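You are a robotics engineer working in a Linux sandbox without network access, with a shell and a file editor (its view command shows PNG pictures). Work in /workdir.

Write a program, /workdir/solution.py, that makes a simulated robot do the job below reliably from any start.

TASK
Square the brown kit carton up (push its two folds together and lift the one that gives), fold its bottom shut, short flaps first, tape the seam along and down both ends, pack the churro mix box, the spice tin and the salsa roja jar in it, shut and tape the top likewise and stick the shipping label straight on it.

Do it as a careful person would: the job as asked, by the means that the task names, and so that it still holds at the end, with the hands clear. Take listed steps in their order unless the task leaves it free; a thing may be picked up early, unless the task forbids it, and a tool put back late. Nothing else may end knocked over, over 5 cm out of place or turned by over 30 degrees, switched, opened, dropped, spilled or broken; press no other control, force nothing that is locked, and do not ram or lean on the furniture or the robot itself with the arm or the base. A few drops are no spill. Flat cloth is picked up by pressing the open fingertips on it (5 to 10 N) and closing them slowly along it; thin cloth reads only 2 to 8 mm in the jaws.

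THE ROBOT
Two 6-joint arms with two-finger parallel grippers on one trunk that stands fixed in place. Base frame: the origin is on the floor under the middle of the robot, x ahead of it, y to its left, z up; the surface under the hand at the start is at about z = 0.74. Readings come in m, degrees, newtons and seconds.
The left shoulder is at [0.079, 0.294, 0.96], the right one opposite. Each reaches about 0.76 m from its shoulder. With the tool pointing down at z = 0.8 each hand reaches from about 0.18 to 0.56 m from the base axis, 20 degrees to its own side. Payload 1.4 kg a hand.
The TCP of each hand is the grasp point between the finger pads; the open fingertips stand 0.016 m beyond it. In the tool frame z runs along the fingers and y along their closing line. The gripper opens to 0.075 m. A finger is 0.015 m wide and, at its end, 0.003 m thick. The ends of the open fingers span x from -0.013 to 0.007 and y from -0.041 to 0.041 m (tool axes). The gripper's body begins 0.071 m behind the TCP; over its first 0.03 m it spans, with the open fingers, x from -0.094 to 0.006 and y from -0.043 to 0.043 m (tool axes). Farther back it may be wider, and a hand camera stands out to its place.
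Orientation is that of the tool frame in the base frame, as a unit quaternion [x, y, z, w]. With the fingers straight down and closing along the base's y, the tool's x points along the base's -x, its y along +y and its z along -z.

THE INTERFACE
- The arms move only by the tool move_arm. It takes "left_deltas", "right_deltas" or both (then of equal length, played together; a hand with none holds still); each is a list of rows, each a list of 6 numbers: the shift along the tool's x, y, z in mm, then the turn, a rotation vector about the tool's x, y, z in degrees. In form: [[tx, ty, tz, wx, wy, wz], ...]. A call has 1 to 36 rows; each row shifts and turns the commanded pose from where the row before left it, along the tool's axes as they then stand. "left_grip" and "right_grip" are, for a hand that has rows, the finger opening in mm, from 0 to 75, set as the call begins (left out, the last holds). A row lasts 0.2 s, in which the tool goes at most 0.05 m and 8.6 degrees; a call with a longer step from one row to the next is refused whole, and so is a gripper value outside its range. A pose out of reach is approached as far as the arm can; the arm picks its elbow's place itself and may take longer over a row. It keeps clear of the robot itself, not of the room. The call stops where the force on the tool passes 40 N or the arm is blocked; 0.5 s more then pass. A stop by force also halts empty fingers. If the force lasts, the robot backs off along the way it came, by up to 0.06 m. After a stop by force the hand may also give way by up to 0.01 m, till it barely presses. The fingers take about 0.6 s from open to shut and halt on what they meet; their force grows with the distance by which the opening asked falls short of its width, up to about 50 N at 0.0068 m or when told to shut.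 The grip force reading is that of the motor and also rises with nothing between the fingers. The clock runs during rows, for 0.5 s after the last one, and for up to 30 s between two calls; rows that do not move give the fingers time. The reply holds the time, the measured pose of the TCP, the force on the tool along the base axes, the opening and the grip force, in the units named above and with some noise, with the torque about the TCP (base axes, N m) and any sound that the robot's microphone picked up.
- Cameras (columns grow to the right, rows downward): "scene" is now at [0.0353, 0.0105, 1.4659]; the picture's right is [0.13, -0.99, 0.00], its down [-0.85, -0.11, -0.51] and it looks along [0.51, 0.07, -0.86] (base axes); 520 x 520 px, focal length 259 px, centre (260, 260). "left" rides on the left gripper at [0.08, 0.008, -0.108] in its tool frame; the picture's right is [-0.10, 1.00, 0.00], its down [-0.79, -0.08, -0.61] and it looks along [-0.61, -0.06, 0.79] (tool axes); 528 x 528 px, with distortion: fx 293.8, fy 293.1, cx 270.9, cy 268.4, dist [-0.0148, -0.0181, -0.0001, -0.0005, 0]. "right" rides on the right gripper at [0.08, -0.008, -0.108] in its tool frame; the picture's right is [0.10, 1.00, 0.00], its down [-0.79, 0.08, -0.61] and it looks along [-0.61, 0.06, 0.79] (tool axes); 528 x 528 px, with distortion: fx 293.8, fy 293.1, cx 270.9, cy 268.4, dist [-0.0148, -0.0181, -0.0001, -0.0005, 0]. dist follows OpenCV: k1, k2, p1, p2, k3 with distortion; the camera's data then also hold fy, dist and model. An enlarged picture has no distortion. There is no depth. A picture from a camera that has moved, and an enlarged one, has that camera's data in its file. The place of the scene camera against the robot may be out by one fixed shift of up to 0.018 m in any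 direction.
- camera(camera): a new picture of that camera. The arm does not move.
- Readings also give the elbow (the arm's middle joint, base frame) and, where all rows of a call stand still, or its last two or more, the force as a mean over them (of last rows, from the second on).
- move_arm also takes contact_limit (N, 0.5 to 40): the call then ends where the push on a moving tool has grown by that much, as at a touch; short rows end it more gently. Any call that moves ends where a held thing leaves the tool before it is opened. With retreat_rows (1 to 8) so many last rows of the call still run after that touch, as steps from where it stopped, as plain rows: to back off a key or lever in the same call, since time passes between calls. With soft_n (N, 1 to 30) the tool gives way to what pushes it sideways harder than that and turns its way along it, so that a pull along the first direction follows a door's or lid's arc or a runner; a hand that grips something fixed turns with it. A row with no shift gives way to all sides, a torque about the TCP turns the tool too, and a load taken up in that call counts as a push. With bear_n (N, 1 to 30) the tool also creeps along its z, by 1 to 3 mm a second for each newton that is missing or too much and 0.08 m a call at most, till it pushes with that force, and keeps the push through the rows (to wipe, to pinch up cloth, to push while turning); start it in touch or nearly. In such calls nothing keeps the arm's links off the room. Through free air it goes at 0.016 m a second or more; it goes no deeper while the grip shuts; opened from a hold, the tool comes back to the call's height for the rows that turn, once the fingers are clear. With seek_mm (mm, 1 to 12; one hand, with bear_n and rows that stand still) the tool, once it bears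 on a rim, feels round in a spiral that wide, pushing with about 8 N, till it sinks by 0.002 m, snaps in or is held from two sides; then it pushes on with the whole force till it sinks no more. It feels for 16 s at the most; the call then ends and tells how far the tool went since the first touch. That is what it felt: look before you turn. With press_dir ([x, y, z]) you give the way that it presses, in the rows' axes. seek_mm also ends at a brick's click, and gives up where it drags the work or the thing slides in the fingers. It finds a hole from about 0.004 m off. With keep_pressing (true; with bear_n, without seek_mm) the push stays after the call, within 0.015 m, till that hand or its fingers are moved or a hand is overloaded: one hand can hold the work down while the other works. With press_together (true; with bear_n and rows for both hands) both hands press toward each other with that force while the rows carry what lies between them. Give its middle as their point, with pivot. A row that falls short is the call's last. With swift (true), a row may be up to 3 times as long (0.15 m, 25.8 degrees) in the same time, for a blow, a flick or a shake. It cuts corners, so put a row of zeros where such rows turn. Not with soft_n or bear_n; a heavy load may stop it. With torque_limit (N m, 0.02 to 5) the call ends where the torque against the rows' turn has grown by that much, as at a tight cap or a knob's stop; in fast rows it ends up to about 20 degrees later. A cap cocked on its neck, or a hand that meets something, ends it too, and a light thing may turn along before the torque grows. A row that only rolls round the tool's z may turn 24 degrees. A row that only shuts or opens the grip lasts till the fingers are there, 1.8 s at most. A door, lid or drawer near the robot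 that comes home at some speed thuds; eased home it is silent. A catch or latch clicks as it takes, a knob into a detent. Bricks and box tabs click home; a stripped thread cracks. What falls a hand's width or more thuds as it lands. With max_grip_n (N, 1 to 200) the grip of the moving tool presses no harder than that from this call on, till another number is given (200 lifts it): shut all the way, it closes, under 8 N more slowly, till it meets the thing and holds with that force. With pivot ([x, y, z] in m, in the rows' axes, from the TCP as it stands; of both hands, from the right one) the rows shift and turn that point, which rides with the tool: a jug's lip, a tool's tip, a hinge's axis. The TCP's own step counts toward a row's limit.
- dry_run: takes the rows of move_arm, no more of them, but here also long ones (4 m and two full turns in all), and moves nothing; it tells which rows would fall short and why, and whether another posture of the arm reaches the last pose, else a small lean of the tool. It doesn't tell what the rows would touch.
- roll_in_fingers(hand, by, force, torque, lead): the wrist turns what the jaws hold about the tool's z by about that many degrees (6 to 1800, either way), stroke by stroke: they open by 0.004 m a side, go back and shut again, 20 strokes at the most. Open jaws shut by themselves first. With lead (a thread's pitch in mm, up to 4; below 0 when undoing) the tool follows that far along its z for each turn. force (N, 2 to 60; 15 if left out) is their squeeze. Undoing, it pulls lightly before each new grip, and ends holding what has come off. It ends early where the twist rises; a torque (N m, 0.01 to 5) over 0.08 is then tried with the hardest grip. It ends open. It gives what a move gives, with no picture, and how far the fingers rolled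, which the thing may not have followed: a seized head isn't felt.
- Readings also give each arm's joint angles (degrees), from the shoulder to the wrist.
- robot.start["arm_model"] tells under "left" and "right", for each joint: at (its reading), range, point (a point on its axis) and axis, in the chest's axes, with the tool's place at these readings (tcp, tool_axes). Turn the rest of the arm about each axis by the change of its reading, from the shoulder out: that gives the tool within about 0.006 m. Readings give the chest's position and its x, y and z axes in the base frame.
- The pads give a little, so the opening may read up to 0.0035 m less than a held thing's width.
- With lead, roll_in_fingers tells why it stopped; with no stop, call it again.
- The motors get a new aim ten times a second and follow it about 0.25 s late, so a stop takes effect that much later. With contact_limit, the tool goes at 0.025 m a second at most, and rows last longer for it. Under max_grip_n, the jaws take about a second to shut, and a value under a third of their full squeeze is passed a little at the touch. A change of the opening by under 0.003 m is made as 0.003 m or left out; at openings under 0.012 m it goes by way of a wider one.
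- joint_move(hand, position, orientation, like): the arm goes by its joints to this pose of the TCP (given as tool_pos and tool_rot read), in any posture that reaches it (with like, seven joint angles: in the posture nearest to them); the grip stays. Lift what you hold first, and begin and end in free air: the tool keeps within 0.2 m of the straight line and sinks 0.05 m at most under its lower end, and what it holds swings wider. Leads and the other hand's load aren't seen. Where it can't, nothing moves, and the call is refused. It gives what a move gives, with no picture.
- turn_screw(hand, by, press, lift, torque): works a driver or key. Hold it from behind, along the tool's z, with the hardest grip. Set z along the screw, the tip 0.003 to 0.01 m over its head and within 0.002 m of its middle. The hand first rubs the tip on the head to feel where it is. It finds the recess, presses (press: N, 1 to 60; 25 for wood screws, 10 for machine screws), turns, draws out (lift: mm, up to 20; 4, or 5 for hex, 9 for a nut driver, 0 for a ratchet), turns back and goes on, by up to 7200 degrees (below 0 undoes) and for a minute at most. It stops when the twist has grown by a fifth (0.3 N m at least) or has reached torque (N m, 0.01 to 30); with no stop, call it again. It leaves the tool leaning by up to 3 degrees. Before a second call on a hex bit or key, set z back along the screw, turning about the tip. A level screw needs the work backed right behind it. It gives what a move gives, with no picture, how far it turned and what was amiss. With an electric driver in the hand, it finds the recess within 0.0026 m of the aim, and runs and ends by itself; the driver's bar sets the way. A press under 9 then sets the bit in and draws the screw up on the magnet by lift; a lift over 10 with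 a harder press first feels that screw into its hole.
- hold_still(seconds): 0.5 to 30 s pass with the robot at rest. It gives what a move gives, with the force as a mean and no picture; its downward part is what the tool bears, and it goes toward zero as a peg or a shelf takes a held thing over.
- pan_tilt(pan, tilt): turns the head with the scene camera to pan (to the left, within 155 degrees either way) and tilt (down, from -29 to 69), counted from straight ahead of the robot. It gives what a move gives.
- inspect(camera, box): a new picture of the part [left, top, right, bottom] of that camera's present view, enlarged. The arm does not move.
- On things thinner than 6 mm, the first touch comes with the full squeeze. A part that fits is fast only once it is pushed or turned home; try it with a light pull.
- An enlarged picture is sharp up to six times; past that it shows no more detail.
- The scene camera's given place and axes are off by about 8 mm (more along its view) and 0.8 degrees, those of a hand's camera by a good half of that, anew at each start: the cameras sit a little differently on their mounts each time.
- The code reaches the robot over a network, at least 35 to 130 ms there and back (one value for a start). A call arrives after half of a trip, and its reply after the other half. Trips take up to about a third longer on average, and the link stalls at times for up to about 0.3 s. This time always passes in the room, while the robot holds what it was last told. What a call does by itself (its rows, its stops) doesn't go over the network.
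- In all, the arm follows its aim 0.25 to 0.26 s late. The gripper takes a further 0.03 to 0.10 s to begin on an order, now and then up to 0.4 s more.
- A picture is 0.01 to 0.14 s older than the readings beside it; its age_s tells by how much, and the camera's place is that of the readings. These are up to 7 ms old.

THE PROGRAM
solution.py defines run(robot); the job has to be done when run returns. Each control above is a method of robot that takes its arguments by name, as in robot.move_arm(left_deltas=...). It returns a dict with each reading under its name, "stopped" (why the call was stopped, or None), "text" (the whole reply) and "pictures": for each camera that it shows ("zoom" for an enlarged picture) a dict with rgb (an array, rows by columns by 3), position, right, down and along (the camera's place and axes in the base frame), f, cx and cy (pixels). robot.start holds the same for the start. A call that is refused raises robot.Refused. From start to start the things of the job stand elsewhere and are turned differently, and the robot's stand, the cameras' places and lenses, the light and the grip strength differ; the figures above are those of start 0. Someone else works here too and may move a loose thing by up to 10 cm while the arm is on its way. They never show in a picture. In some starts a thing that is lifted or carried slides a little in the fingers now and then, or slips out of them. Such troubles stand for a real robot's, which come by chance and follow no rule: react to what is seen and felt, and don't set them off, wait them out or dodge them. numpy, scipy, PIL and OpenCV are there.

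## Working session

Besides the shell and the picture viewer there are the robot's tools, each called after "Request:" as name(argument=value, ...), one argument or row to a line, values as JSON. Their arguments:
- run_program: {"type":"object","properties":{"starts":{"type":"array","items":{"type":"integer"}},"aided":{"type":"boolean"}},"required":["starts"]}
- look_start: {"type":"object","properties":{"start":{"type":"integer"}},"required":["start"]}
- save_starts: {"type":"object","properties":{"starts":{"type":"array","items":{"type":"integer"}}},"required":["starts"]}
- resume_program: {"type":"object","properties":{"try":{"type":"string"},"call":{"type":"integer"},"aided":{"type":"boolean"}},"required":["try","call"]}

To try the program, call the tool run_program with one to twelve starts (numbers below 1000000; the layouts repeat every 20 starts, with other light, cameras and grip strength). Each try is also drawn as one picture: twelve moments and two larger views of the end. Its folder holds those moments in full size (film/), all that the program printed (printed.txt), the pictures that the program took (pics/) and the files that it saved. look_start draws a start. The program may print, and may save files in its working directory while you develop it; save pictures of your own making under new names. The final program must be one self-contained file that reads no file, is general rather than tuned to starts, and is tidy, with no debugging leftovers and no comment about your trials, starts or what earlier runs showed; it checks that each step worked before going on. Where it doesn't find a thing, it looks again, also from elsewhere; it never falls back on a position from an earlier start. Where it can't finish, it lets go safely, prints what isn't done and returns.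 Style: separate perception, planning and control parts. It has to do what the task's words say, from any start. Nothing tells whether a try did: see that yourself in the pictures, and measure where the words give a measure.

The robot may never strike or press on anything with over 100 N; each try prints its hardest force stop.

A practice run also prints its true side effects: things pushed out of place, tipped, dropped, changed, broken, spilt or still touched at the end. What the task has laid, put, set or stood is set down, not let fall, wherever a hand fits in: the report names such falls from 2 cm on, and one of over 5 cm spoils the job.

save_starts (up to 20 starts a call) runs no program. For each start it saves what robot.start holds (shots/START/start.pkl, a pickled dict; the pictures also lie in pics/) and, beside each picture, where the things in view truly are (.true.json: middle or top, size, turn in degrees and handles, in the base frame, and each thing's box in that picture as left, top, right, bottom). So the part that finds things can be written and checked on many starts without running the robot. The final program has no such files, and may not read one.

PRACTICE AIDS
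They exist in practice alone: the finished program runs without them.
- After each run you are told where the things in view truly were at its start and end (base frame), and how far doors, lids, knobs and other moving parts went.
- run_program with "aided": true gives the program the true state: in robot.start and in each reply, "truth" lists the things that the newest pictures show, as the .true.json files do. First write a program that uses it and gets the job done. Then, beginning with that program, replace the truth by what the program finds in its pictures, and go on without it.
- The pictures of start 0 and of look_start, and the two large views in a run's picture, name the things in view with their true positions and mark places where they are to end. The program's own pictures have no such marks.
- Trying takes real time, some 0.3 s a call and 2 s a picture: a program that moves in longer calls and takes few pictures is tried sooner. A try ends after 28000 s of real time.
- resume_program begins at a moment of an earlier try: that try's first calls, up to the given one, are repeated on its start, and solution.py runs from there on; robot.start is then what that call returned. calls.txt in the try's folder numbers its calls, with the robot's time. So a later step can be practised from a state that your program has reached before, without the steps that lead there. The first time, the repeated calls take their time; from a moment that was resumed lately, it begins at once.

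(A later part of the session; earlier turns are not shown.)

```bash
cd /workdir; cat src/54_carton.py
```

```text
# ======================================================================================
# Planning: strokes on the carton
# ======================================================================================

SKID = .006  # so far open, the right hand's lower finger rides on the table and the upper one meets the fold
FOLD_TIPS = {LEFT: fingertip(0, -1), RIGHT: fingertip(SKID, 1)}
SQUEEZE, CARTON_WEIGHT = 10., .9


def poses_of(aims):
    return np.array([aim.T for aim in aims])


def fold_aim(carton, hand, style, along, up, force=(0, 0), lean=51):
    """A fingertip at a place in the carton's cross-section."""
    tilt, skew = style
    R = rot(Z, skew) @ rot(X, tilt) @ frame(SIDE[hand] * sin(lean) * X - cos(lean) * Z, -Y)
    return Aim(carton.ground @ placed(R, FOLD_TIPS[hand], np.array([along, 0, up])),
               carton.ground[:3, :3] @ [force[0], 0, force[1]], FOLD_TIPS[hand])


def raising(carton, styles, corner, push, slack=0.):
    """Both hands on the two folds at this corner angle, pushed toward each other."""
    fold = np.array([LENGTH / 2, BOARD]) + (BREADTH + slack) * np.array([cos(corner), sin(corner)])
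    force = push * unit(fold + [LENGTH / 2, 0])
    lean = np.interp(corner, [50, 100], [51, 62])
    return {LEFT: fold_aim(carton, LEFT, styles[LEFT], -LENGTH / 2 - slack, .002, (force[0], -3), lean),
            RIGHT: fold_aim(carton, RIGHT, styles[RIGHT], *fold, -force)}


def skidding(carton, styles, off, up, push=0., press=0.):
    """Both hands beside the folds of the flat carton."""
    return {LEFT: fold_aim(carton, LEFT, styles[LEFT], -LENGTH / 2 - off, .002 + up, (push, -press)),
            RIGHT: fold_aim(carton, RIGHT, styles[RIGHT], LENGTH / 2 + BREADTH + off, .007 + up, (-push, -press))}


def squaring_strokes(carton, styles):
    steps = [skidding(carton, styles, .02, up) for up in (.04, 0)] + [raising(carton, styles, c, 0) for c in (30, 70, 100, 135)]
    return {hand: poses_of([step[hand] for step in steps]) for hand in HANDS}


def plan_squaring(places, table, solids):
    """For each place of the flat carton: each hand's tilt and skew for squaring it there, and a score."""
    styles = {LEFT: [(tilt, skew) for tilt in (0, 10, 20) for skew in (-15, 0, 15)], RIGHT: [(0, skew) for skew in (-25, -12, 0)]}
    origin = Carton((0, 0, 0), corner=FLAT)
    strokes = {hand: np.array([squaring_strokes(origin, dict.fromkeys(HANDS, style))[hand] for style in styles[hand]])
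               for hand in HANDS}
    dislikes = {hand: np.abs(np.array(styles[hand]) - [10 * (hand == LEFT), 0]).sum(1) / 100 for hand in HANDS}
    outline = edge_points(origin.faces())
    for place in places:
        T = planar(*place, 0)
        if min(apply(T, [[-.14, 0, 0], [.29, 0, 0]])[:, 0]) < table[0] + .04 or clearance(apply(T, outline), .008, solids[1:]) < 0:
            yield None, -9
        else:
            scores = {hand: graded(merit(hand, T @ strokes[hand], hand_balls(0), solids, .005), dislikes[hand]) for hand in HANDS}
            yield {hand: styles[hand][scores[hand].argmax()] for hand in HANDS}, sum(s.max() for s in scores.values())


def attitudes(directions, rolls=range(0, 360, 30)):
    return np.array([frame(z, Z + .01 * Y) @ rot(Z, roll) for z in directions for roll in rolls])


def cone(axis, angles):
    """Directions at these angles from an axis."""
    axes = frame(axis, np.array([.3, .5, .8]))
    return [axes @ (sin(a) * heading(b) + cos(a) * Z) for a in angles for b in np.arange(0, 360, min(360, 15 / (sin(a) + .01)))]


def touching(hand, strokes, boards, solids, width=0., spare=0.):
    """The merit of strokes (n, steps, 4, 4) in which only the tips may touch each step's boards, or come within the spare distance."""
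    balls = hand_balls(width)
    merits = merit(hand, strokes, balls, solids, .012)
    away = np.linalg.norm(balls[:, None, :3] - [fingertip(width, finger) for finger in (-1, 1)], axis=-1).min(1)
    body = np.c_[balls[:, :3], balls[:, 3] + np.minimum(.08 * away - .002, .004)][away > .012]
    for k, step in enumerate(boards):
        keep = merits > 0
        middles, radii = arm_balls(hand, inverse(hand, strokes[keep, k])[0], body)
        merits[keep] = np.minimum(merits[keep], (clearance(middles, radii, step) + .005 - spare) / (.008 + spare))
    return merits


def at_tips(axes, points, tip=fingertip()):
    """Tool poses (n, steps, 4, 4) with axes (n, steps or 1, 3, 3) that have the tip at the points (steps, 3)."""
    axes = np.broadcast_to(axes, (len(axes), len(points), 3, 3))
    poses = np.broadcast_to(np.eye(4), axes.shape[:2] + (4, 4)).copy()
    poses[..., :3, :3], poses[..., :3, 3] = axes, points - axes @ tip
    return poses


def approached(strokes, shifts, steps=(0,)):
    """Strokes (n, steps, 4, 4) followed by the poses from which they are begun or to which they are left."""
    extra = strokes[:, steps].copy()
    extra[..., :3, 3] += shifts
    return np.concatenate([strokes, extra], 1)


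def graded(merits, dislikes):
    return np.where(merits > 0, merits - dislikes, -9)


def pick(strokes, merits, dislikes):
    scores = graded(merits, dislikes)
    return strokes[scores.argmax()], scores.max()


def strained(hand, poses, forces):
    """The joint angles that are commanded for the fingertips to exert the forces, and the share of each that they then exert."""
    q = inverse(hand, poses)[0]
    yielding, share = straining(hand, q, fingertip(), forces)
    return q + yielding, share


STRAINED_SLACK = .012  # the robot keeps the commanded postures apart as well, but they need less room


def pick_pair(strokes, scores, balls, enough=.03, forces=None):
    """The best stroke of each hand among those in which the two arms keep apart, step by step."""
    best, bodies = {}, {}
    for hand in HANDS:
        usable = np.flatnonzero(scores[hand] > -9)
        if not len(usable):
            return None, -9
        poses = strokes[hand][usable]
        q = np.stack([inverse(hand, poses)[0]] + ([strained(hand, poses, forces[hand][usable])[0]] if forces else []), 1)
        middles, radii = arm_balls(hand, q, balls[hand])
        intrusion = (radii - SIDE[hand] * middles[..., 1]).max(-1).mean((1, 2))
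        chosen = np.union1d(*(np.argsort(weight * intrusion - scores[hand][usable])[:12] for weight in (0, 25)))
        best[hand], bodies[hand] = usable[chosen], (middles[chosen], radii)
    slack = STRAINED_SLACK * np.arange(1 + bool(forces))
    room = np.array([(apart((middles, bodies[LEFT][1]), bodies[RIGHT]).min(-1) + slack).min(-1) for middles in bodies[LEFT][0]])
    joint = graded(np.minimum(1.5 * room / enough - .5, 1), 1 - (scores[LEFT][best[LEFT], None] + scores[RIGHT][best[RIGHT]]) / 2)
    chosen = np.unravel_index(joint.argmax(), joint.shape)
    return {hand: strokes[hand][best[hand][k]] for hand, k in zip(HANDS, chosen)}, joint.max()


PAD_SLANTS = [(0, 0)] + [(r * cos(a), r * sin(a)) for r in (7, 14) for a in range(0, 360, 45)]  # up to here the rubber meets a board
BARE_SLANTS = [(r * cos(a), r * sin(a)) for r in (28, 42, 55) for a in range(0, 360, 45)]


def slanted(normal, slants, rolls=range(0, 360, 30)):
    """Tool axes that lean from a board's inward normal by these angles toward the tool's x and y, and how far they lean."""
    leans = np.array([turn([y, -x, 0]) for x, y in slants])
    return (attitudes([normal], rolls)[:, None] @ leans).reshape(-1, 3, 3), np.tile(np.linalg.norm(slants, axis=1), len(rolls))


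def sliding_way(flat, goal, solids):
    """The places through which the flat carton comes to the goal, on a bow where that takes it round something."""
    outline = edge_points(flat.but(place=(0, 0, 0)).faces())
    shares = np.linspace(0, 1, 9)[:, None]

    def way(bow):
        return flat.place + shares * (goal - flat.place) + 4 * shares * (1 - shares) * bow

    def score(bow):
        room = clearance(np.array([apply(planar(*place, 0), outline) for place in way(bow)[1:-1]]), 0, solids[1:])
        return np.minimum(room, .02).sum() - np.abs(bow) @ [.1, .1, .0003]

    return way(max(np.array(list(itertools.product((0, -.02, -.04), (0, -.03), (0, 6)))), key=score))[::2]


def plan_sliding(start, goal, table, solids):
    """Fingertips pressed on the flat carton along its way, and their opening: both hands steer it, or else the right one draws it."""
    path = np.array([planar(*place, TABLE) for place in sliding_way(start, goal.place, solids)])

    def presses(hand, alongs, slants, width):
        axes, leans = slanted(-Z, slants)
        spots = np.array([(x, y, .009 + .02 * max(x, 0)) for x in alongs for y in (0, -.035, -.075)])
        strokes = np.concatenate([path @ at_tips(axes[:, None], spot[None]) for spot in spots])
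        merits = merit(hand, approached(strokes, .03 * Z), hand_balls(width), solids, .012) * (strokes[..., 0, 3].min(1) > table[0] + .03)
        return strokes, graded(merits, np.tile(leans / 50, len(spots)) + np.repeat(3 * np.abs(spots - [alongs[0], 0, 0]).sum(1), len(axes)))

    if abs(goal.place[2] - start.place[2]) > 5:
        strokes, scores = {}, {}
        for hand, alongs in ((LEFT, (-.06, -.085, -.02)), (RIGHT, (.17, .22))):
            strokes[hand], scores[hand] = presses(hand, alongs, PAD_SLANTS, 0)
        poses, score = pick_pair(strokes, scores, dict.fromkeys(HANDS, hand_balls(0)))
        if score > -9:
            return (poses, 0), score
    strokes, scores = presses(RIGHT, (.075, .03, .12), [(0, 0), (8, 0), (15, 0), (-12, 0)], OPEN)
    return ({RIGHT: strokes[scores.argmax()]}, OPEN), scores.max()


def turning_path(start, goal, angle, lift):
    """Poses of the carton as it is lifted, rolled about its length and set down."""
    corners = apply(inv(start.T), start.faces().reshape(-1, 3))
    path = [start.T]
    for t in np.linspace(0, 1, 2 + max(1, abs(angle) // 22)):
        place = start.place + (goal.place - start.place) * t
        middle = start.T[:3, 3] + (goal.T[:3, 3] - start.T[:3, 3]) * t
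        R = rot(Z, place[2] - start.place[2]) @ start.T[:3, :3] @ rot(X, angle * t)
        path.append(pose([*middle[:2], TABLE + lift - (corners @ R[2]).min()], R))
    return np.array(path + [pose(goal.T[:3, 3], path[-1][:3, :3])])


LEADING_GAP = .07  # of the fingers round a flap


def plan_flap_grip(carton, end, wall, path, bends, solids):
    """A hand that holds a flap, bent out by these angles along the carton's path: its poses, then those to come from and to leave to."""
    side = rot(Y, 180 - 90 * WALLS.index(wall))
    crease = side @ ([0, end * LONG_HINGE, (BREADTH + BOARD) / 2] if wall in LONG else [0, end * SHORT_HINGE, (LENGTH + BOARD) / 2])
    flaps = path @ np.array([pose(crease, side @ rot(X, end * bend)) for bend in bends])
    styles = np.array(list(itertools.product((0, -.022, .022, -.04, .04), (.042, .053, .064), range(-60, 61, 10), (-1, 1))))
    grips = np.array([pose([along, end * out, 0], rot(Z, lean) @ frame(-end * Y, sign * X)) for along, out, lean, sign in styles])
    balls = hand_balls(LEADING_GAP)
    flap = solid(np.eye(4), [LENGTH if wall in LONG else BREADTH, 2 * FLAP, 0])
    fitting = clearance(np.array([apply(grip, balls[:, :3]) for grip in grips]), balls[:, 3], [flap]) > .007
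    styles, grips = styles[fitting], grips[fitting]
    strokes = approached(flaps @ grips[:, None], .06 * end * np.array([path[0, :3, 1], flaps[-1, :3, 1]]), (0, -1))
    others = sheets(np.delete(carton.faces(), 4 + 2 * WALLS.index(wall) + (end > 0), 0))
    boards = [[(T @ inv(carton.T) @ board, half) for board, half in others] for T in (*path, path[0], path[-1])]
    plans = []
    for hand in HANDS:
        merits = np.minimum(*(touching(hand, strokes[:, steps], [boards[k] for k in steps], solids, width, .01)
                              for steps, width in (([0, -3, -2, -1], LEADING_GAP), (range(1, len(path) - 1), BOARD))))
        crossing = np.maximum(-SIDE[hand] * apply_all(strokes[:, 0], -.2 * Z)[:, 1], 0)
        poses, score = pick(strokes, merits, np.abs(styles - [0, .042, 0, 0]) @ [6, 8, .003, 0] + 4 * crossing + .3 * (wall in SHORT))
        plans.append(((hand, poses), score))
    return max(plans, key=lambda plan: plan[1])


def plan_leading(start, goal, solids):
    """Sliding the carton by one of the flaps that stand out."""
    path = turning_path(start, goal, 0, .002)
    if start.stance == LYING:
        flaps = itertools.product([-1] * (not start.base) + [1] * bool(start.long.max() < 20), ("back", *SHORT))
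    else:
        flaps = [(1, wall) for wall, angle in zip(LONG, start.long) if angle < 20]
    return max((plan_flap_grip(start, *flap, path, np.zeros(len(path)), solids) for flap in flaps),
               key=lambda plan: plan[1], default=(None, -9))


STANDING = np.array([(0, 18, 0), (20, 3, .004), (40, 0, .016), (60, 4, .018), (78, 7, .012), (78, 7, 0), (90, -4, 0)])  # roll, flap's bend, lift


def plan_standing(lying, goal, solids):
    """Rolling the carton up by the upper flap of its near end; its far lower edge is set down first."""
    corners = apply(inv(lying.T), lying.faces().reshape(-1, 3))
    edge = np.array([0, corners[:, 1].max(), -FLANK])
    upright = pose(goal.T[:3, 3], goal.ground[:3, :3] @ rot(X, -90))
    path = []
    for roll, _, lift in STANDING:
        t = min(roll / STANDING[-2, 0], 1)
        R = rot(Z, t * (goal.place[2] - lying.place[2])) @ lying.T[:3, :3] @ rot(X, -roll)
        path.append(placed(R, edge, apply(lying.T, edge) * (1 - t) + apply(upright, edge) * t + lift * Z))
    return plan_flap_grip(lying, -1, "back", np.array(path), STANDING[:, 1], solids)


TURNING_GAPS = .07, .055, .04  # of the left fingers


def plan_turning(start, goal, angle, solids):
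    """For a carton with a shut end: the left hand's two fingertips turn it, the right hand's one is its pivot."""
    path = turning_path(start, goal, angle, .015 if angle else .003)
    ends = {hand: apply_all(path, -SIDE[hand] * END * X) for hand in HANDS}
    boards = [[solid(T, [2 * END, .25, 2 * FLANK])] for T in path]
    styles = np.array(list(itertools.product([-14, -7, 0, 6, 12] + [-45, -30, 28, 40] * (not angle), range(0, 360, 15))))
    grips = np.array([rot(X, roll) @ frame(X, Z) @ rot(Y, skew) for skew, roll in styles])
    left = at_tips(path[:, :3, :3] @ grips[:, None], ends[LEFT])
    outward = .025 * path[[0, -1], :3, 0]
    picks = [(*pick(left, touching(LEFT, approached(left, -outward, (0, -1)), boards, solids, width),
                    np.abs(styles[:, 0]) / 70 + 15 * (TURNING_GAPS[0] - width)), width) for width in TURNING_GAPS]
    left, left_score, width = max(picks, key=lambda found: found[1])
    yaws = np.array([rot(Z, azimuth(T[:3, 0])) for T in path])
    axes, leans = slanted(-X, PAD_SLANTS + BARE_SLANTS)
    right = at_tips(yaws @ axes[:, None], ends[RIGHT])
    right, right_score = pick(right, touching(RIGHT, approached(right, outward, (0, -1)), boards, solids), leans / 100)
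    return ({LEFT: left, RIGHT: right}, path[:, :3, 0], width), min(left_score, right_score)


def on_flap(carton, wall, angle, radius, along=0.):
    """A point on the outside of an upper flap that is folded in by the angle, and the way to push it."""
    out = {"left": -X, "right": X, "front": Y, "back": -Y}[wall]
    hinge = out * LENGTH / 2 + (SHORT_HINGE - LONG_HINGE) * Z if wall in SHORT else out * BREADTH / 2
    normal = out * cos(angle) + Z * sin(angle)
    point = hinge + radius * (Z * cos(angle) - out * sin(angle)) + BOARD * normal + along * (Y if wall in SHORT else X)
    return apply(carton.lid, point), -carton.lid[:3, :3] @ normal


def against_flap(carton, wall, steps, axes, along):
    """For shut fingers with axes (n, steps or 1, 3, 3) that just touch a flap at each angle and radius: the strokes, the flap's
    normals, how far the tips stay off it because its edge meets the fingers' side, and the ways in which they push."""
    points, normals = map(np.array, zip(*(on_flap(carton, wall, angle, radius, along) for angle, radius in steps)))
    radial = np.array([on_flap(carton, wall, angle, radius + 1, along)[0] for angle, radius in steps]) - points
    strokes = at_tips(axes, points)
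    out, ahead = (np.einsum("nsij,si->nsj", strokes[..., :3, :3], axis) @ (finger_edges(0) - fingertip()).T for axis in (radial, normals))
    off, more = (np.where(out < reach - np.array(steps)[:, 1:], ahead, 0).max(-1) for reach in (FLAP, FLAP + .01))
    strokes[..., :3, 3] -= off[..., None] * normals
    return strokes, normals, off, unit(.01 * normals - (more - off)[..., None] * radial)


CREASED = 27  # the angle at which a short flap rests after its creasing


def plan_creasing(carton, wall, solids):
    """Bending a flap in between the jaws, which unlike a push cannot set a loose carton askew."""
    plans = []
    for deepest in (54, 50, 45):
        bends = -np.array([0, .33 * deepest, .66 * deepest, deepest, CREASED])
        plan, score = plan_flap_grip(carton, 1, wall, np.array([carton.T] * len(bends)), bends, solids)
        plans.append((plan, score + (deepest - 47) / 10 * (score > -9)))
    return max(plans, key=lambda plan: plan[1])


def plan_overbending(carton, solids):
    """Each hand bends its creased short flap far past level with its shut fingers, which may lie along it at last."""
    steps = [(0, .058), (30, .058), (58, .056), (85, .052), (108, .052), (128, .055), (152, .058)]
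    boards = [sheets(carton.but(short=max(angle, CREASED)).faces()) for angle, _ in steps[:-2]]
    boards += 2 * [sheets(carton.faces()[[0, 2, 5, 9]])]
    styles = np.array(list(itertools.product(range(0, 24, 4), (-20, -10, 0, 10, 20), (-20, -10, 0, 10, 20))))
    strokes, scores, pushes = {}, {}, {}
    for hand in HANDS:
        axes = np.array([carton.lid[:3, :3] @ rot(X, roll) @ rot(Y, -SIDE[hand] * lean) @ frame(-Z, heading(yaw - 90))
                         for lean, yaw, roll in styles])
        strokes[hand], pushes[hand], off, _ = against_flap(carton, hand, steps, axes[:, None], -.025)
        merits = touching(hand, strokes[hand], boards, solids)
        scores[hand] = graded(merits, np.abs(styles - [8, 0, 0]) @ [.01, .005, .008] + 60 * np.maximum(off[:, -1] - .004, 0))
    poses, score = pick_pair(strokes, scores, dict.fromkeys(HANDS, hand_balls(0)), .02)
    return (poses, pushes), score


ALONG_SEAM = {LEFT: -.055, RIGHT: .015}  # where each hand works on the long flaps
PLOUGHING = [(0, .06), (18, .056), (36, .054), (54, .055), (72, .056), (90, .053)]
GRIPPING_GAP, HOLDING_GAP = .06, .042  # of the left fingers round the near flap, and on both flaps
PINNING, BACKING = 19., 4.5  # the forces that hold the flaps down, and the carton against a push
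SPREADING = 10, 11, 13, PINNING
SPRUNG = 50  # the angle to which a shut long flap springs back


def ploughs(carton, hand, axes):
    """Strokes, with the poses to come from, in which the shut fingers' side bears steeply on a long flap's edge; and their pushes."""
    strokes, _, _, pushes = against_flap(carton, "back" if hand == LEFT else "front", PLOUGHING, axes, ALONG_SEAM[hand])
    return approached(strokes, -.025 * pushes[:, :1]), pushes


def plan_long_flaps(carton, solids):
    """The right hand ploughs the far flap down while the left grips the near one, and pins it while the left ploughs the near one
    down, twists on the spot and spreads its fingers over both."""
    R, count = carton.lid[:3, :3], len(PLOUGHING)

    def boards(far, near):
        return sheets(carton.but(short=90, long=np.minimum([far, near], 90)).faces())

    def awkward(pushes):
        return np.abs(np.degrees(np.arcsin(-pushes[:, :3, 2])) - 50).max(1) / 30

    def weak(hand, poses):
        return 5 * (1 - strained(hand, poses, -PINNING * Z)[1])

    def steady(strokes, *forces):
        return np.broadcast_to(forces, (len(strokes), len(forces), 3))

    pins = attitudes(cone(unit([-.5, .1, -1]), (0, 12, 24)), range(0, 360, 20))
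    axes = np.concatenate([R @ np.array([rot(X, roll * share) for share in (1, 1, 1, .7, .35, 0)]) @ pins[:, None] for roll in (0, 15, 30)])
    right, pushes = ploughs(carton, RIGHT, axes)
    usable = awkward(pushes) < .8
    right, pushes = right[usable], pushes[usable]
    merits = touching(RIGHT, right[:, [*range(count + 1), count - 1]],
                      [boards(angle + 25, 0) for angle, _ in PLOUGHING] + [boards(0, 0), boards(90, 25) + boards(90, 45) + boards(90, 65)], solids)
    scores = {RIGHT: graded(merits, awkward(pushes) + 1 + right[:, count - 1, 2, 2] + weak(RIGHT, right[:, count - 1]))}
    forces = {RIGHT: np.concatenate([10 * pushes, steady(right, 0 * Z, *[R @ [0, -BACKING, -PINNING]] * count, *[-PINNING * Z] * 5)], 1)}

    styles = np.array(list(itertools.product((10, 20, 28, 36, 45), (-10, 0, 10, 20), (-60, -90), (0, 10, 20))))
    leans = np.array([rot(Y, -lean) @ frame(-Z, -X) for lean in styles[:, 0]])
    holds = np.array([rot(Z, yaw) for yaw in styles[:, 1]]) @ leans

    def twisted(share, least=0):
        return np.array([R @ rot(X, max(roll * share, least)) @ hold @ rot(Z, twist * share) for hold, (_, _, twist, roll) in zip(holds, styles)])[:, None]

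    left, pushes = ploughs(carton, LEFT, twisted(1))
    grip, normal = on_flap(carton, "back", 0, .048, ALONG_SEAM[LEFT])
    spot = on_flap(carton, "back", *PLOUGHING[-1], ALONG_SEAM[LEFT])[0][None]
    left = np.concatenate([left, at_tips(twisted(.5, 8), spot), at_tips(twisted(0, 8), spot),
                           *(at_tips(twisted(0, roll), spot, fingertip(HOLDING_GAP, -1)) for roll in (8, 0)),
                           approached(at_tips(R @ leans[:, None], grip[None] + BOARD / 2 * normal, 0 * Z), .055 * Z)], 1)
    merits = touching(LEFT, left, [boards(90, angle + 25) for angle, _ in PLOUGHING], solids)
    scores[LEFT] = graded(merits, awkward(pushes) + np.abs(styles[:, :2] - [20, 0]) @ [.01, .005] + weak(LEFT, left[:, count + 4]))
    forces[LEFT] = np.concatenate([steady(left, *[R @ [0, BACKING, -4]] * (count + 1)), 10 * pushes, steady(left, 0 * Z, *np.outer(SPREADING, -Z))], 1)
    steps = {LEFT: [-2] * (count + 1) + [*range(count + 5)], RIGHT: [*range(count + 1)] + [count - 1] * (count + 5)}
    poses, score = pick_pair({LEFT: left[:, steps[LEFT]], RIGHT: right[:, steps[RIGHT]]}, scores,
                             {LEFT: hand_balls(HOLDING_GAP), RIGHT: hand_balls(0)}, .02, forces)
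    if poses is None:
        return None, score
    strokes = {LEFT: poses[LEFT][count + 1:-4], RIGHT: poses[RIGHT][:count + 1]}
    pushes = {hand: ploughs(carton, hand, strokes[hand][None, :count, :3, :3])[1][0] for hand in HANDS}
    return (poses[LEFT][0], strokes, pushes, poses[LEFT][-4:]), score


def gun_pose(roller, way, elevation):
    """The upright gun with its roller at a point; at elevation 0 the handle leads along the way."""
    u = -(way * cos(elevation) + Z * sin(elevation))
    v = Z * cos(elevation) - way * sin(elevation)
    return placed(np.c_[u, v, np.cross(u, v)], ROLLER, roller)


BEND = np.pi / 2 * ROLLER_RADIUS  # the roller's way round an edge
BRINK, TAIL = END + BEND + .012, END + BEND + .052  # where the tape is pressed on a wall, from above down
FIRST_WALL, LAST_WALL = 112, 2  # the gun's elevation on the right and on the left wall
TAPE_WAY = [[(-TAIL, FIRST_WALL), (-BRINK, FIRST_WALL)], [(-END + .016, 100), (-.06, 95), (-.02, 92)],
            [(-.02, 92), (.018, 68), (.055, 40), (END - .022, LAST_WALL)], [(BRINK, LAST_WALL), (TAIL, LAST_WALL)]]
CUTTING = [(TAIL + .015, 40, .008), (TAIL + .015, 65, .02), (TAIL + .015, 65, .05)]
TAPING_GRASP = gun_grasp(1, -2)
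LAYING, HOLDING = 6.5, 15.  # the forces with which tape is rolled on, and the carton held against that


def on_seam(carton, along, elevation, off=0.):
    """The gun with its roller on the tape's way, counted from the middle toward the left end, and the way to press."""
    past = abs(along) - END
    angle = 90 * np.clip(past / BEND, 0, 1)
    normal = -np.sign(along) * sin(angle) * X + cos(angle) * Z
    touch = np.array([-np.clip(along, -END, END), 0, BOARD - max(past - BEND, 0)])
    roller = apply(carton.lid, touch + (ROLLER_RADIUS + off) * normal)
    return gun_pose(roller, -carton.lid[:3, 0], elevation), -carton.lid[:3, :3] @ normal


def plan_taping(carton, solids):
    """The left hand's hold on the top while the roller is on the left wall."""
    steps = [on_seam(carton, *step) for step in ((END + BEND, LAST_WALL, .02), *TAPE_WAY[-1])]
    q = inverse(RIGHT, np.array([gun @ TAPING_GRASP for gun, _ in steps]))[0]
    pressing = q + straining(RIGHT, q, apply(inv(TAPING_GRASP), ROLLER), (LAYING + 1) * steps[-1][1])[0]
    bare = hand_balls(gripped_width(GUN))
    bodies = arm_balls(RIGHT, q, np.vstack([bare, thing_balls(GUN, inv(TAPING_GRASP))])), arm_balls(RIGHT, np.vstack([q, pressing]), bare)
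    axes = attitudes(cone(-Z, (0, 12, 20, 30, 40)))
    spots = np.array(list(itertools.product((-.03, 0, .03), (-.04, 0, .04), [BOARD])))
    holds = np.concatenate([at_tips(axes[:, None], apply(carton.lid, [spot])) for spot in spots])
    merits = touching(LEFT, approached(holds, .03 * Z), [sheets(carton.but(short=90, long=90).faces())], solids)
    holds, spots, merits = holds[merits > 0], spots.repeat(len(axes), 0)[merits > 0], merits[merits > 0]
    if not len(holds):
        return None, -9
    commanded, share = strained(LEFT, holds[:, 0], -HOLDING * Z)
    rooms = [apart(arm_balls(LEFT, left, hand_balls(0)), (middles.reshape(-1, 3), np.tile(radii, len(middles))))
             for left, (middles, radii) in zip((inverse(LEFT, holds[:, 0])[0], commanded), bodies)]
    merits = np.minimum(merits, np.minimum(rooms[0], rooms[1] + STRAINED_SLACK) / .03 - .4)
    dislikes = 2 * (1 + holds[:, 0, 2, 2]) + 2 * spots[:, 0] + .06 + 2 * np.abs(spots[:, 1]) + 3 * (1 - share)
    return pick(holds[:, 0], merits, dislikes)


def tapability(carton, solids):
    """Positive where both arms can shut and tape the carton, even if it turns a little meanwhile."""
    cartons = [carton.but(place=carton.place + [0, 0, yaw]) for yaw in (-3, 3)]
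    guns = [on_seam(turned, *step)[0] for turned in cartons for step in (*sum(TAPE_WAY, []), *CUTTING)]
    return min((inverse(RIGHT, guns @ TAPING_GRASP)[1].min() - 4) / 10, plan_taping(cartons[1], solids)[1] + .35,
               plan_long_flaps(carton, solids)[1])
```

```bash
cd /workdir; cat src/56_packing.py src/58_places.py
```

```text
# ======================================================================================
# Planning: packing and labelling
# ======================================================================================

FLOOR = 2 * BOARD + .004  # the height at which goods are let go

# The least and the most x, y, yaw, roll and pitch at which each of the goods is let go, in the carton's plan.
# Only the tin is low enough to lie where the short flaps swing down.
SLOTS = {BOX: ((0, -.042, 178, 0, -4), (0, -.032, 182, 22, 6)),
         TIN: ((.058, .03, 170, -22, -4), (.062, .04, 188, 0, 9)),
         JAR: ((-.018, .026, 150, -22, -6), (-.013, .04, 210, 0, 9))}


def improve(score, values, low, high, rounds=5, count=30):
    """A random search from each row of values on; gives the best values and their scores."""
    random = np.random.default_rng(0)
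    for k in range(rounds):
        steps = random.normal(0, .4 * .6 ** k, (len(values), count, len(low))) * np.subtract(high, low)
        steps[:, 0] = 0
        trials = np.clip(values[:, None] + steps, low, high)
        scores = score(trials)
        values = trials[np.arange(len(values)), scores.argmax(1)]
    return values, scores.max(1)


def symmetries(name):
    return np.array([planar(0, 0, yaw, 0) for yaw in range(0, 360, 30 if name == JAR else 180)])


def in_carton(carton, name, values, height):
    """Poses of one of the goods for values (..., 5) as in SLOTS, with its lowest edge at the height."""
    T = np.zeros(values.shape[:-1] + (4, 4))
    T[..., :3, :3] = Rotation.from_euler("ZXY", values[..., 2:].reshape(-1, 3), degrees=True).as_matrix().reshape(T[..., :3, :3].shape)
    T[..., :2, 3], T[..., 2, 3], T[..., 3, 3] = values[..., :2], height + np.abs(T[..., 2, :3]) @ GOODS[name] / 2, 1
    return carton.ground @ T


def resting_in(name, T):
    """Where in the carton's plan a thing comes to lie that is let go at the pose T."""
    return planar(T[0, 3], T[1, 3] - .025 * T[1, 2], azimuth(T[:3, 0]), 2 * BOARD + GOODS[name][2] / 2)


def packing_room(carton, name, poses, grips, beside):
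    """How much room the left hand and the thing have; touching other goods matters less than touching the carton."""
    faces = carton.faces()
    boards = sheets(np.concatenate([faces[:4], faces[5::2]]))
    q, margin = inverse(LEFT, poses @ grips)
    hand = arm_balls(LEFT, q, hand_balls(gripped_width(name) + .008))
    outline = np.unique(SHAPES[name][0].reshape(-1, 3).round(4), axis=0)
    thing = outline @ np.swapaxes(poses[..., :3, :3], -1, -2) + poses[..., None, :3, 3]
    soft = np.minimum(clearance(thing, 0, boards + beside), clearance(*hand, beside))
    return np.minimum(np.minimum(clearance(*hand, boards), soft + .005), (margin - 4) / 300)


def plan_packing_grasps(carton, name, beside):
    """The best grasps on one of the goods, and the room that each leaves in the carton."""
    reach = (GOODS[name][0] - GOODS[name][1]) / 2 * .95
    grips = np.array([pose([x, 0, GOODS[name][2] / 2 - .02 + .016 * cos(lean)], frame(-Z, X) @ rot(Y, lean))
                      for lean in range(-45, 10, 9) for x in sorted({-reach, 0, reach})])
    low, high = SLOTS[name]
    rooms = improve(lambda v: packing_room(carton, name, in_carton(carton, name, v, FLOOR), grips[:, None], beside),
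                    np.tile(np.mean(SLOTS[name], 0), (len(grips), 1)), low, high)[1]
    best = [k for k in np.argsort(-rooms)[:3 if name == JAR else 6] if rooms[k] > min(.004, rooms.max() - .002)]
    return grips[best], rooms[best]


def roominess(carton):
    return min(.006, *(plan_packing_grasps(carton, name, [])[1][0] for name in (BOX, JAR)))


def packing_picks(name, poses, grips, rooms, solids):
    """Scores (poses, symmetries, grips) for picking one of the goods up with each packing grasp."""
    turned = symmetries(name)[:, None] @ grips
    picks = handling(LEFT, poses, turned.reshape(-1, 4, 4), solids).reshape(len(poses), len(turned), -1)
    return graded(np.minimum(picks, .4), -100 * rooms)


def plan_packing_way(carton, name, grip, beside):
    """Tool poses from the carton's floor up to above its flaps."""
    low, high = np.array(SLOTS[name])
    values, way = np.mean(SLOTS[name], 0)[None], []
    for rise, play in ((0, 0), (.022, 1), (.05, 1), (.08, 1), (.115, 1), (.15, .5), (.19, 0)):
        def score(trials):
            room = packing_room(carton, name, in_carton(carton, name, trials, FLOOR + rise), grip, beside)
            return np.minimum(room, .025) - np.abs(trials - values[:, None]) @ [.02, .02, 2e-5, 2e-5, 2e-5]

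        values = improve(score, values, low, high, count=50)[0]
        way.append(in_carton(carton, name, values[0], FLOOR + rise) @ grip)
        low, high = values[0] + play * np.outer([-1, 1], [.012, .014, 6, 9, 4])
    return np.array(way)


PINCH, PINCH_GAP = np.array([0, -.042, 0]), .02  # where the fingertips meet on the label's overhang
TAPPING = 7.


def plan_label(label, carton, solids):
    """The left hand's pinch, the label's pose in it and on the carton, the way to lay it and the right hand's taps on it."""
    boards = sheets(carton.faces())
    styles = np.array(list(itertools.product(range(-60, 61, 15), (-1, 1), (0, 10, 20, 30))))
    flat = np.array([placed(rot(Z, yaw) @ frame(Y, side * X), fingertip(), PINCH + .02 * sin(yaw) * X) for yaw, side, _ in styles])
    pinches = flat @ np.array([about(fingertip(), X, -side * pitch) for _, side, pitch in styles])
    strokes = label @ np.stack([pinches @ pose(-.045 * Z), pinches, pose(.07 * Z) @ pinches], 1)
    picks = graded(merit(LEFT, strokes, hand_balls(PINCH_GAP), solids + boards, .005), np.abs(styles) @ [.004, 0, .012])
    best = -9, None
    for side, tilt in itertools.product((-1, 1), (28, 35, 42)):
        spot = carton.lid @ planar(0, side * (FLANK - LABEL_SIZE[0] / 2 - .006), -90, BOARD)
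        arc = [spot @ pose([0, ahead, up]) @ about(PINCH, X, -tilt) for ahead, up in ((.025, .11), (.025, .07), (.009, .04), (0, .011))]
        layings = np.array(arc) @ flat[:, None]
        scores = graded(np.minimum(merit(LEFT, layings, hand_balls(.008), solids + boards, .004), picks + 1), tilt / 100 - picks)
        k = scores.argmax()
        if scores[k] > best[0]:
            best = scores[k], (pinches[k], inv(flat[k]), spot, layings[k])
    if best[1] is None:
        return None, -9
    spot, laying = best[1][2:]
    styles = np.array(list(itertools.product((0, 15, 30, 45), (-1, 1))))
    axes = np.array([carton.lid[:3, :3] @ rot(Y, lean) @ frame(-Z, side * X) for lean, side in styles])
    taps = at_tips(axes[:, None], apply(spot, [(0, y, 0) for y in np.linspace(.046, -.046, 5)]))
    merits = touching(RIGHT, approached(taps, .03 * Z), [boards], solids, .056)
    room = apart(arm_balls(RIGHT, inverse(RIGHT, taps[:, 0])[0], hand_balls(.04)), arm_balls(LEFT, inverse(LEFT, laying[-1])[0], hand_balls(0)))
    taps, score = pick(taps, np.minimum(merits, room / .03 - .3), styles[:, 0] / 150)
    return (*best[1], taps), min(best[0], score)


# ======================================================================================
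# Planning: where on the table each part of the job is done
# ======================================================================================

DRIFT = np.array([-.003, .018, -1])  # of the carton's place as it is squared


def plan_with(plan, *arguments, solids, gun):
    """A plan that keeps off the gun if it can."""
    result, score = plan(*arguments, solids + gun)
    return result if score > .1 else plan(*arguments, solids)[0]


def standing_sweep(lying, goal, solids, gun):
    hand, poses = plan_with(plan_standing, lying, goal, solids=solids, gun=gun)
    return Swept([(hand, poses, LEADING_GAP)], [lying, goal, lying.but(place=goal.place)])


def laying_sweep(start, lying, solids, gun):
    poses, lengthwise, width = plan_with(plan_turning, start, lying, -90, solids=solids, gun=gun)
    return Swept([(hand, [shifted(T, -SIDE[hand] * off * along) for T, along in zip(poses[hand], lengthwise) for off in (0, .03)],
                   width * (hand == LEFT)) for hand in HANDS], [start, lying])


class Places:
    """The carton's places for each part of the job, and what is swept over before and after the bottom is taped."""

    def __init__(self, flat, table, solids, gun):
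        front, self.flat = table[0], flat.place
        self.taping = np.array([max(.428, front + .105), -.15, -85])
        self.labelling = [self.taping, self.taping + [0, -.05, 20], self.taping + [0, -.075, 3], self.taping + [0, .065, 3]]
        packings = [Carton((x, y, -90), ON_BOTTOM) for y in (-.035, -.06, -.01) for x in {max(x, front + .1) for x in (.4, .37)}]
        self.packing = max(packings, key=lambda carton: 5 * roominess(carton) + carton.place[0] / 100
                           + min(clearance(surface_points(carton.faces()), 0, solids[1:]), .055)).place
        self.folding = [self.taping, self.taping + [-.01, .005, 3], *(np.array([self.packing[0], y, yaw]) for y, yaw in ((-.1, -80), (-.1, -70), (-.16, -75)))]

        def turning_over(place):
            lying = Carton(place, short=90, long=90)
            scores = plan_turning(lying.but(stance=ON_FLAPS), lying, -90, solids)[1], self.upright(lying, solids)[1]
            return min(*scores, .4) - 3 * lying.off(self.taping)

        shifts = [(0, 0, 0), (0, -.015, -5), (0, .015, -1), (0, -.05, -5), (-.03, -.05, -7), (-.03, -.08, -11), (0, -.085, -9)]
        self.turning = max((np.maximum(self.taping + shift, [front + .1, -1, -180]) for shift in shifts), key=turning_over)

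        def ranked(places, obstacles, cost):
            plans = [(score - 1.5 * flat.off(place) - .1 * (flat.off(place) > 0) - cost(place), np.array(place), styles, score)
                     for place, (styles, score) in zip(places, plan_squaring(places, table, obstacles))]
            return sorted(plans, key=lambda plan: -plan[0])

        def unwieldy(place):
            return -np.mean([np.clip(self.upright(Carton(place + DRIFT + shift), solids)[1], -1.5, .5) for shift in (0, [-.012, 0, 4])])

        def cramped(place):
            return 12 * max(.425 - place[0] + .0045 * (place[2] + 95), 0) + 4 * max(place[1] + .08, 0)

        grid = itertools.product(np.arange(.37, .51, .03), np.arange(-.23, .02, .03), (-108, -102, -95, -88))
        best = ranked([flat.place, *grid], solids, cramped)[:16]
        costs = {tuple(plan[1]): unwieldy(plan[1]) for plan in best}
        plans = ranked(list(costs), solids, lambda place: costs[place] + .4) + ranked(list(costs), solids + gun, costs.get)
        rank, self.squaring, styles, self.squaring_score = max(plans, key=lambda plan: plan[0])
        if rank < -3:
            raise Failure("there is no place to square the carton")
        self.early = Swept([(hand, poses, 0) for hand, poses in squaring_strokes(flat.but(place=self.squaring), styles).items()],
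                           [flat.but(place=place) for place in sliding_way(flat, self.squaring, solids)])
        lying = Carton(self.squaring + DRIFT)
        self.early += standing_sweep(lying, self.upright(lying, solids)[0], solids, gun) + Swept(cartons=[Carton(self.taping, ON_FLAPS)])
        self.late = self.turning_over_sweep(solids, [])

    def upright(self, lying, solids):
        """Where best to stand the lying carton on its far end, and the score for that."""
        others = [(self.packing[0], y, yaw) for y, yaw in ((-.1, -80), (-.04, -78), (-.1, -70), (-.16, -75), (-.05, -68))]
        plans = []
        for place in [self.taping if lying.loose else self.packing, *others]:
            goal = Carton(place, ON_FLAPS if lying.loose else ON_BOTTOM)
            plans.append((goal, plan_standing(lying, goal, solids)[1] - .15 * bool(plans)))
            if plans[-1][1] > .55:
                break
        return max(plans, key=lambda plan: plan[1])

    def turning_over_sweep(self, solids, gun):
        lying = Carton(self.turning, short=90, long=90)
        return (laying_sweep(lying.but(stance=ON_FLAPS), lying, solids, gun) + standing_sweep(lying, self.upright(lying, solids)[0], solids, gun)
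                + Swept(cartons=[Carton(self.packing, ON_BOTTOM)]))
```

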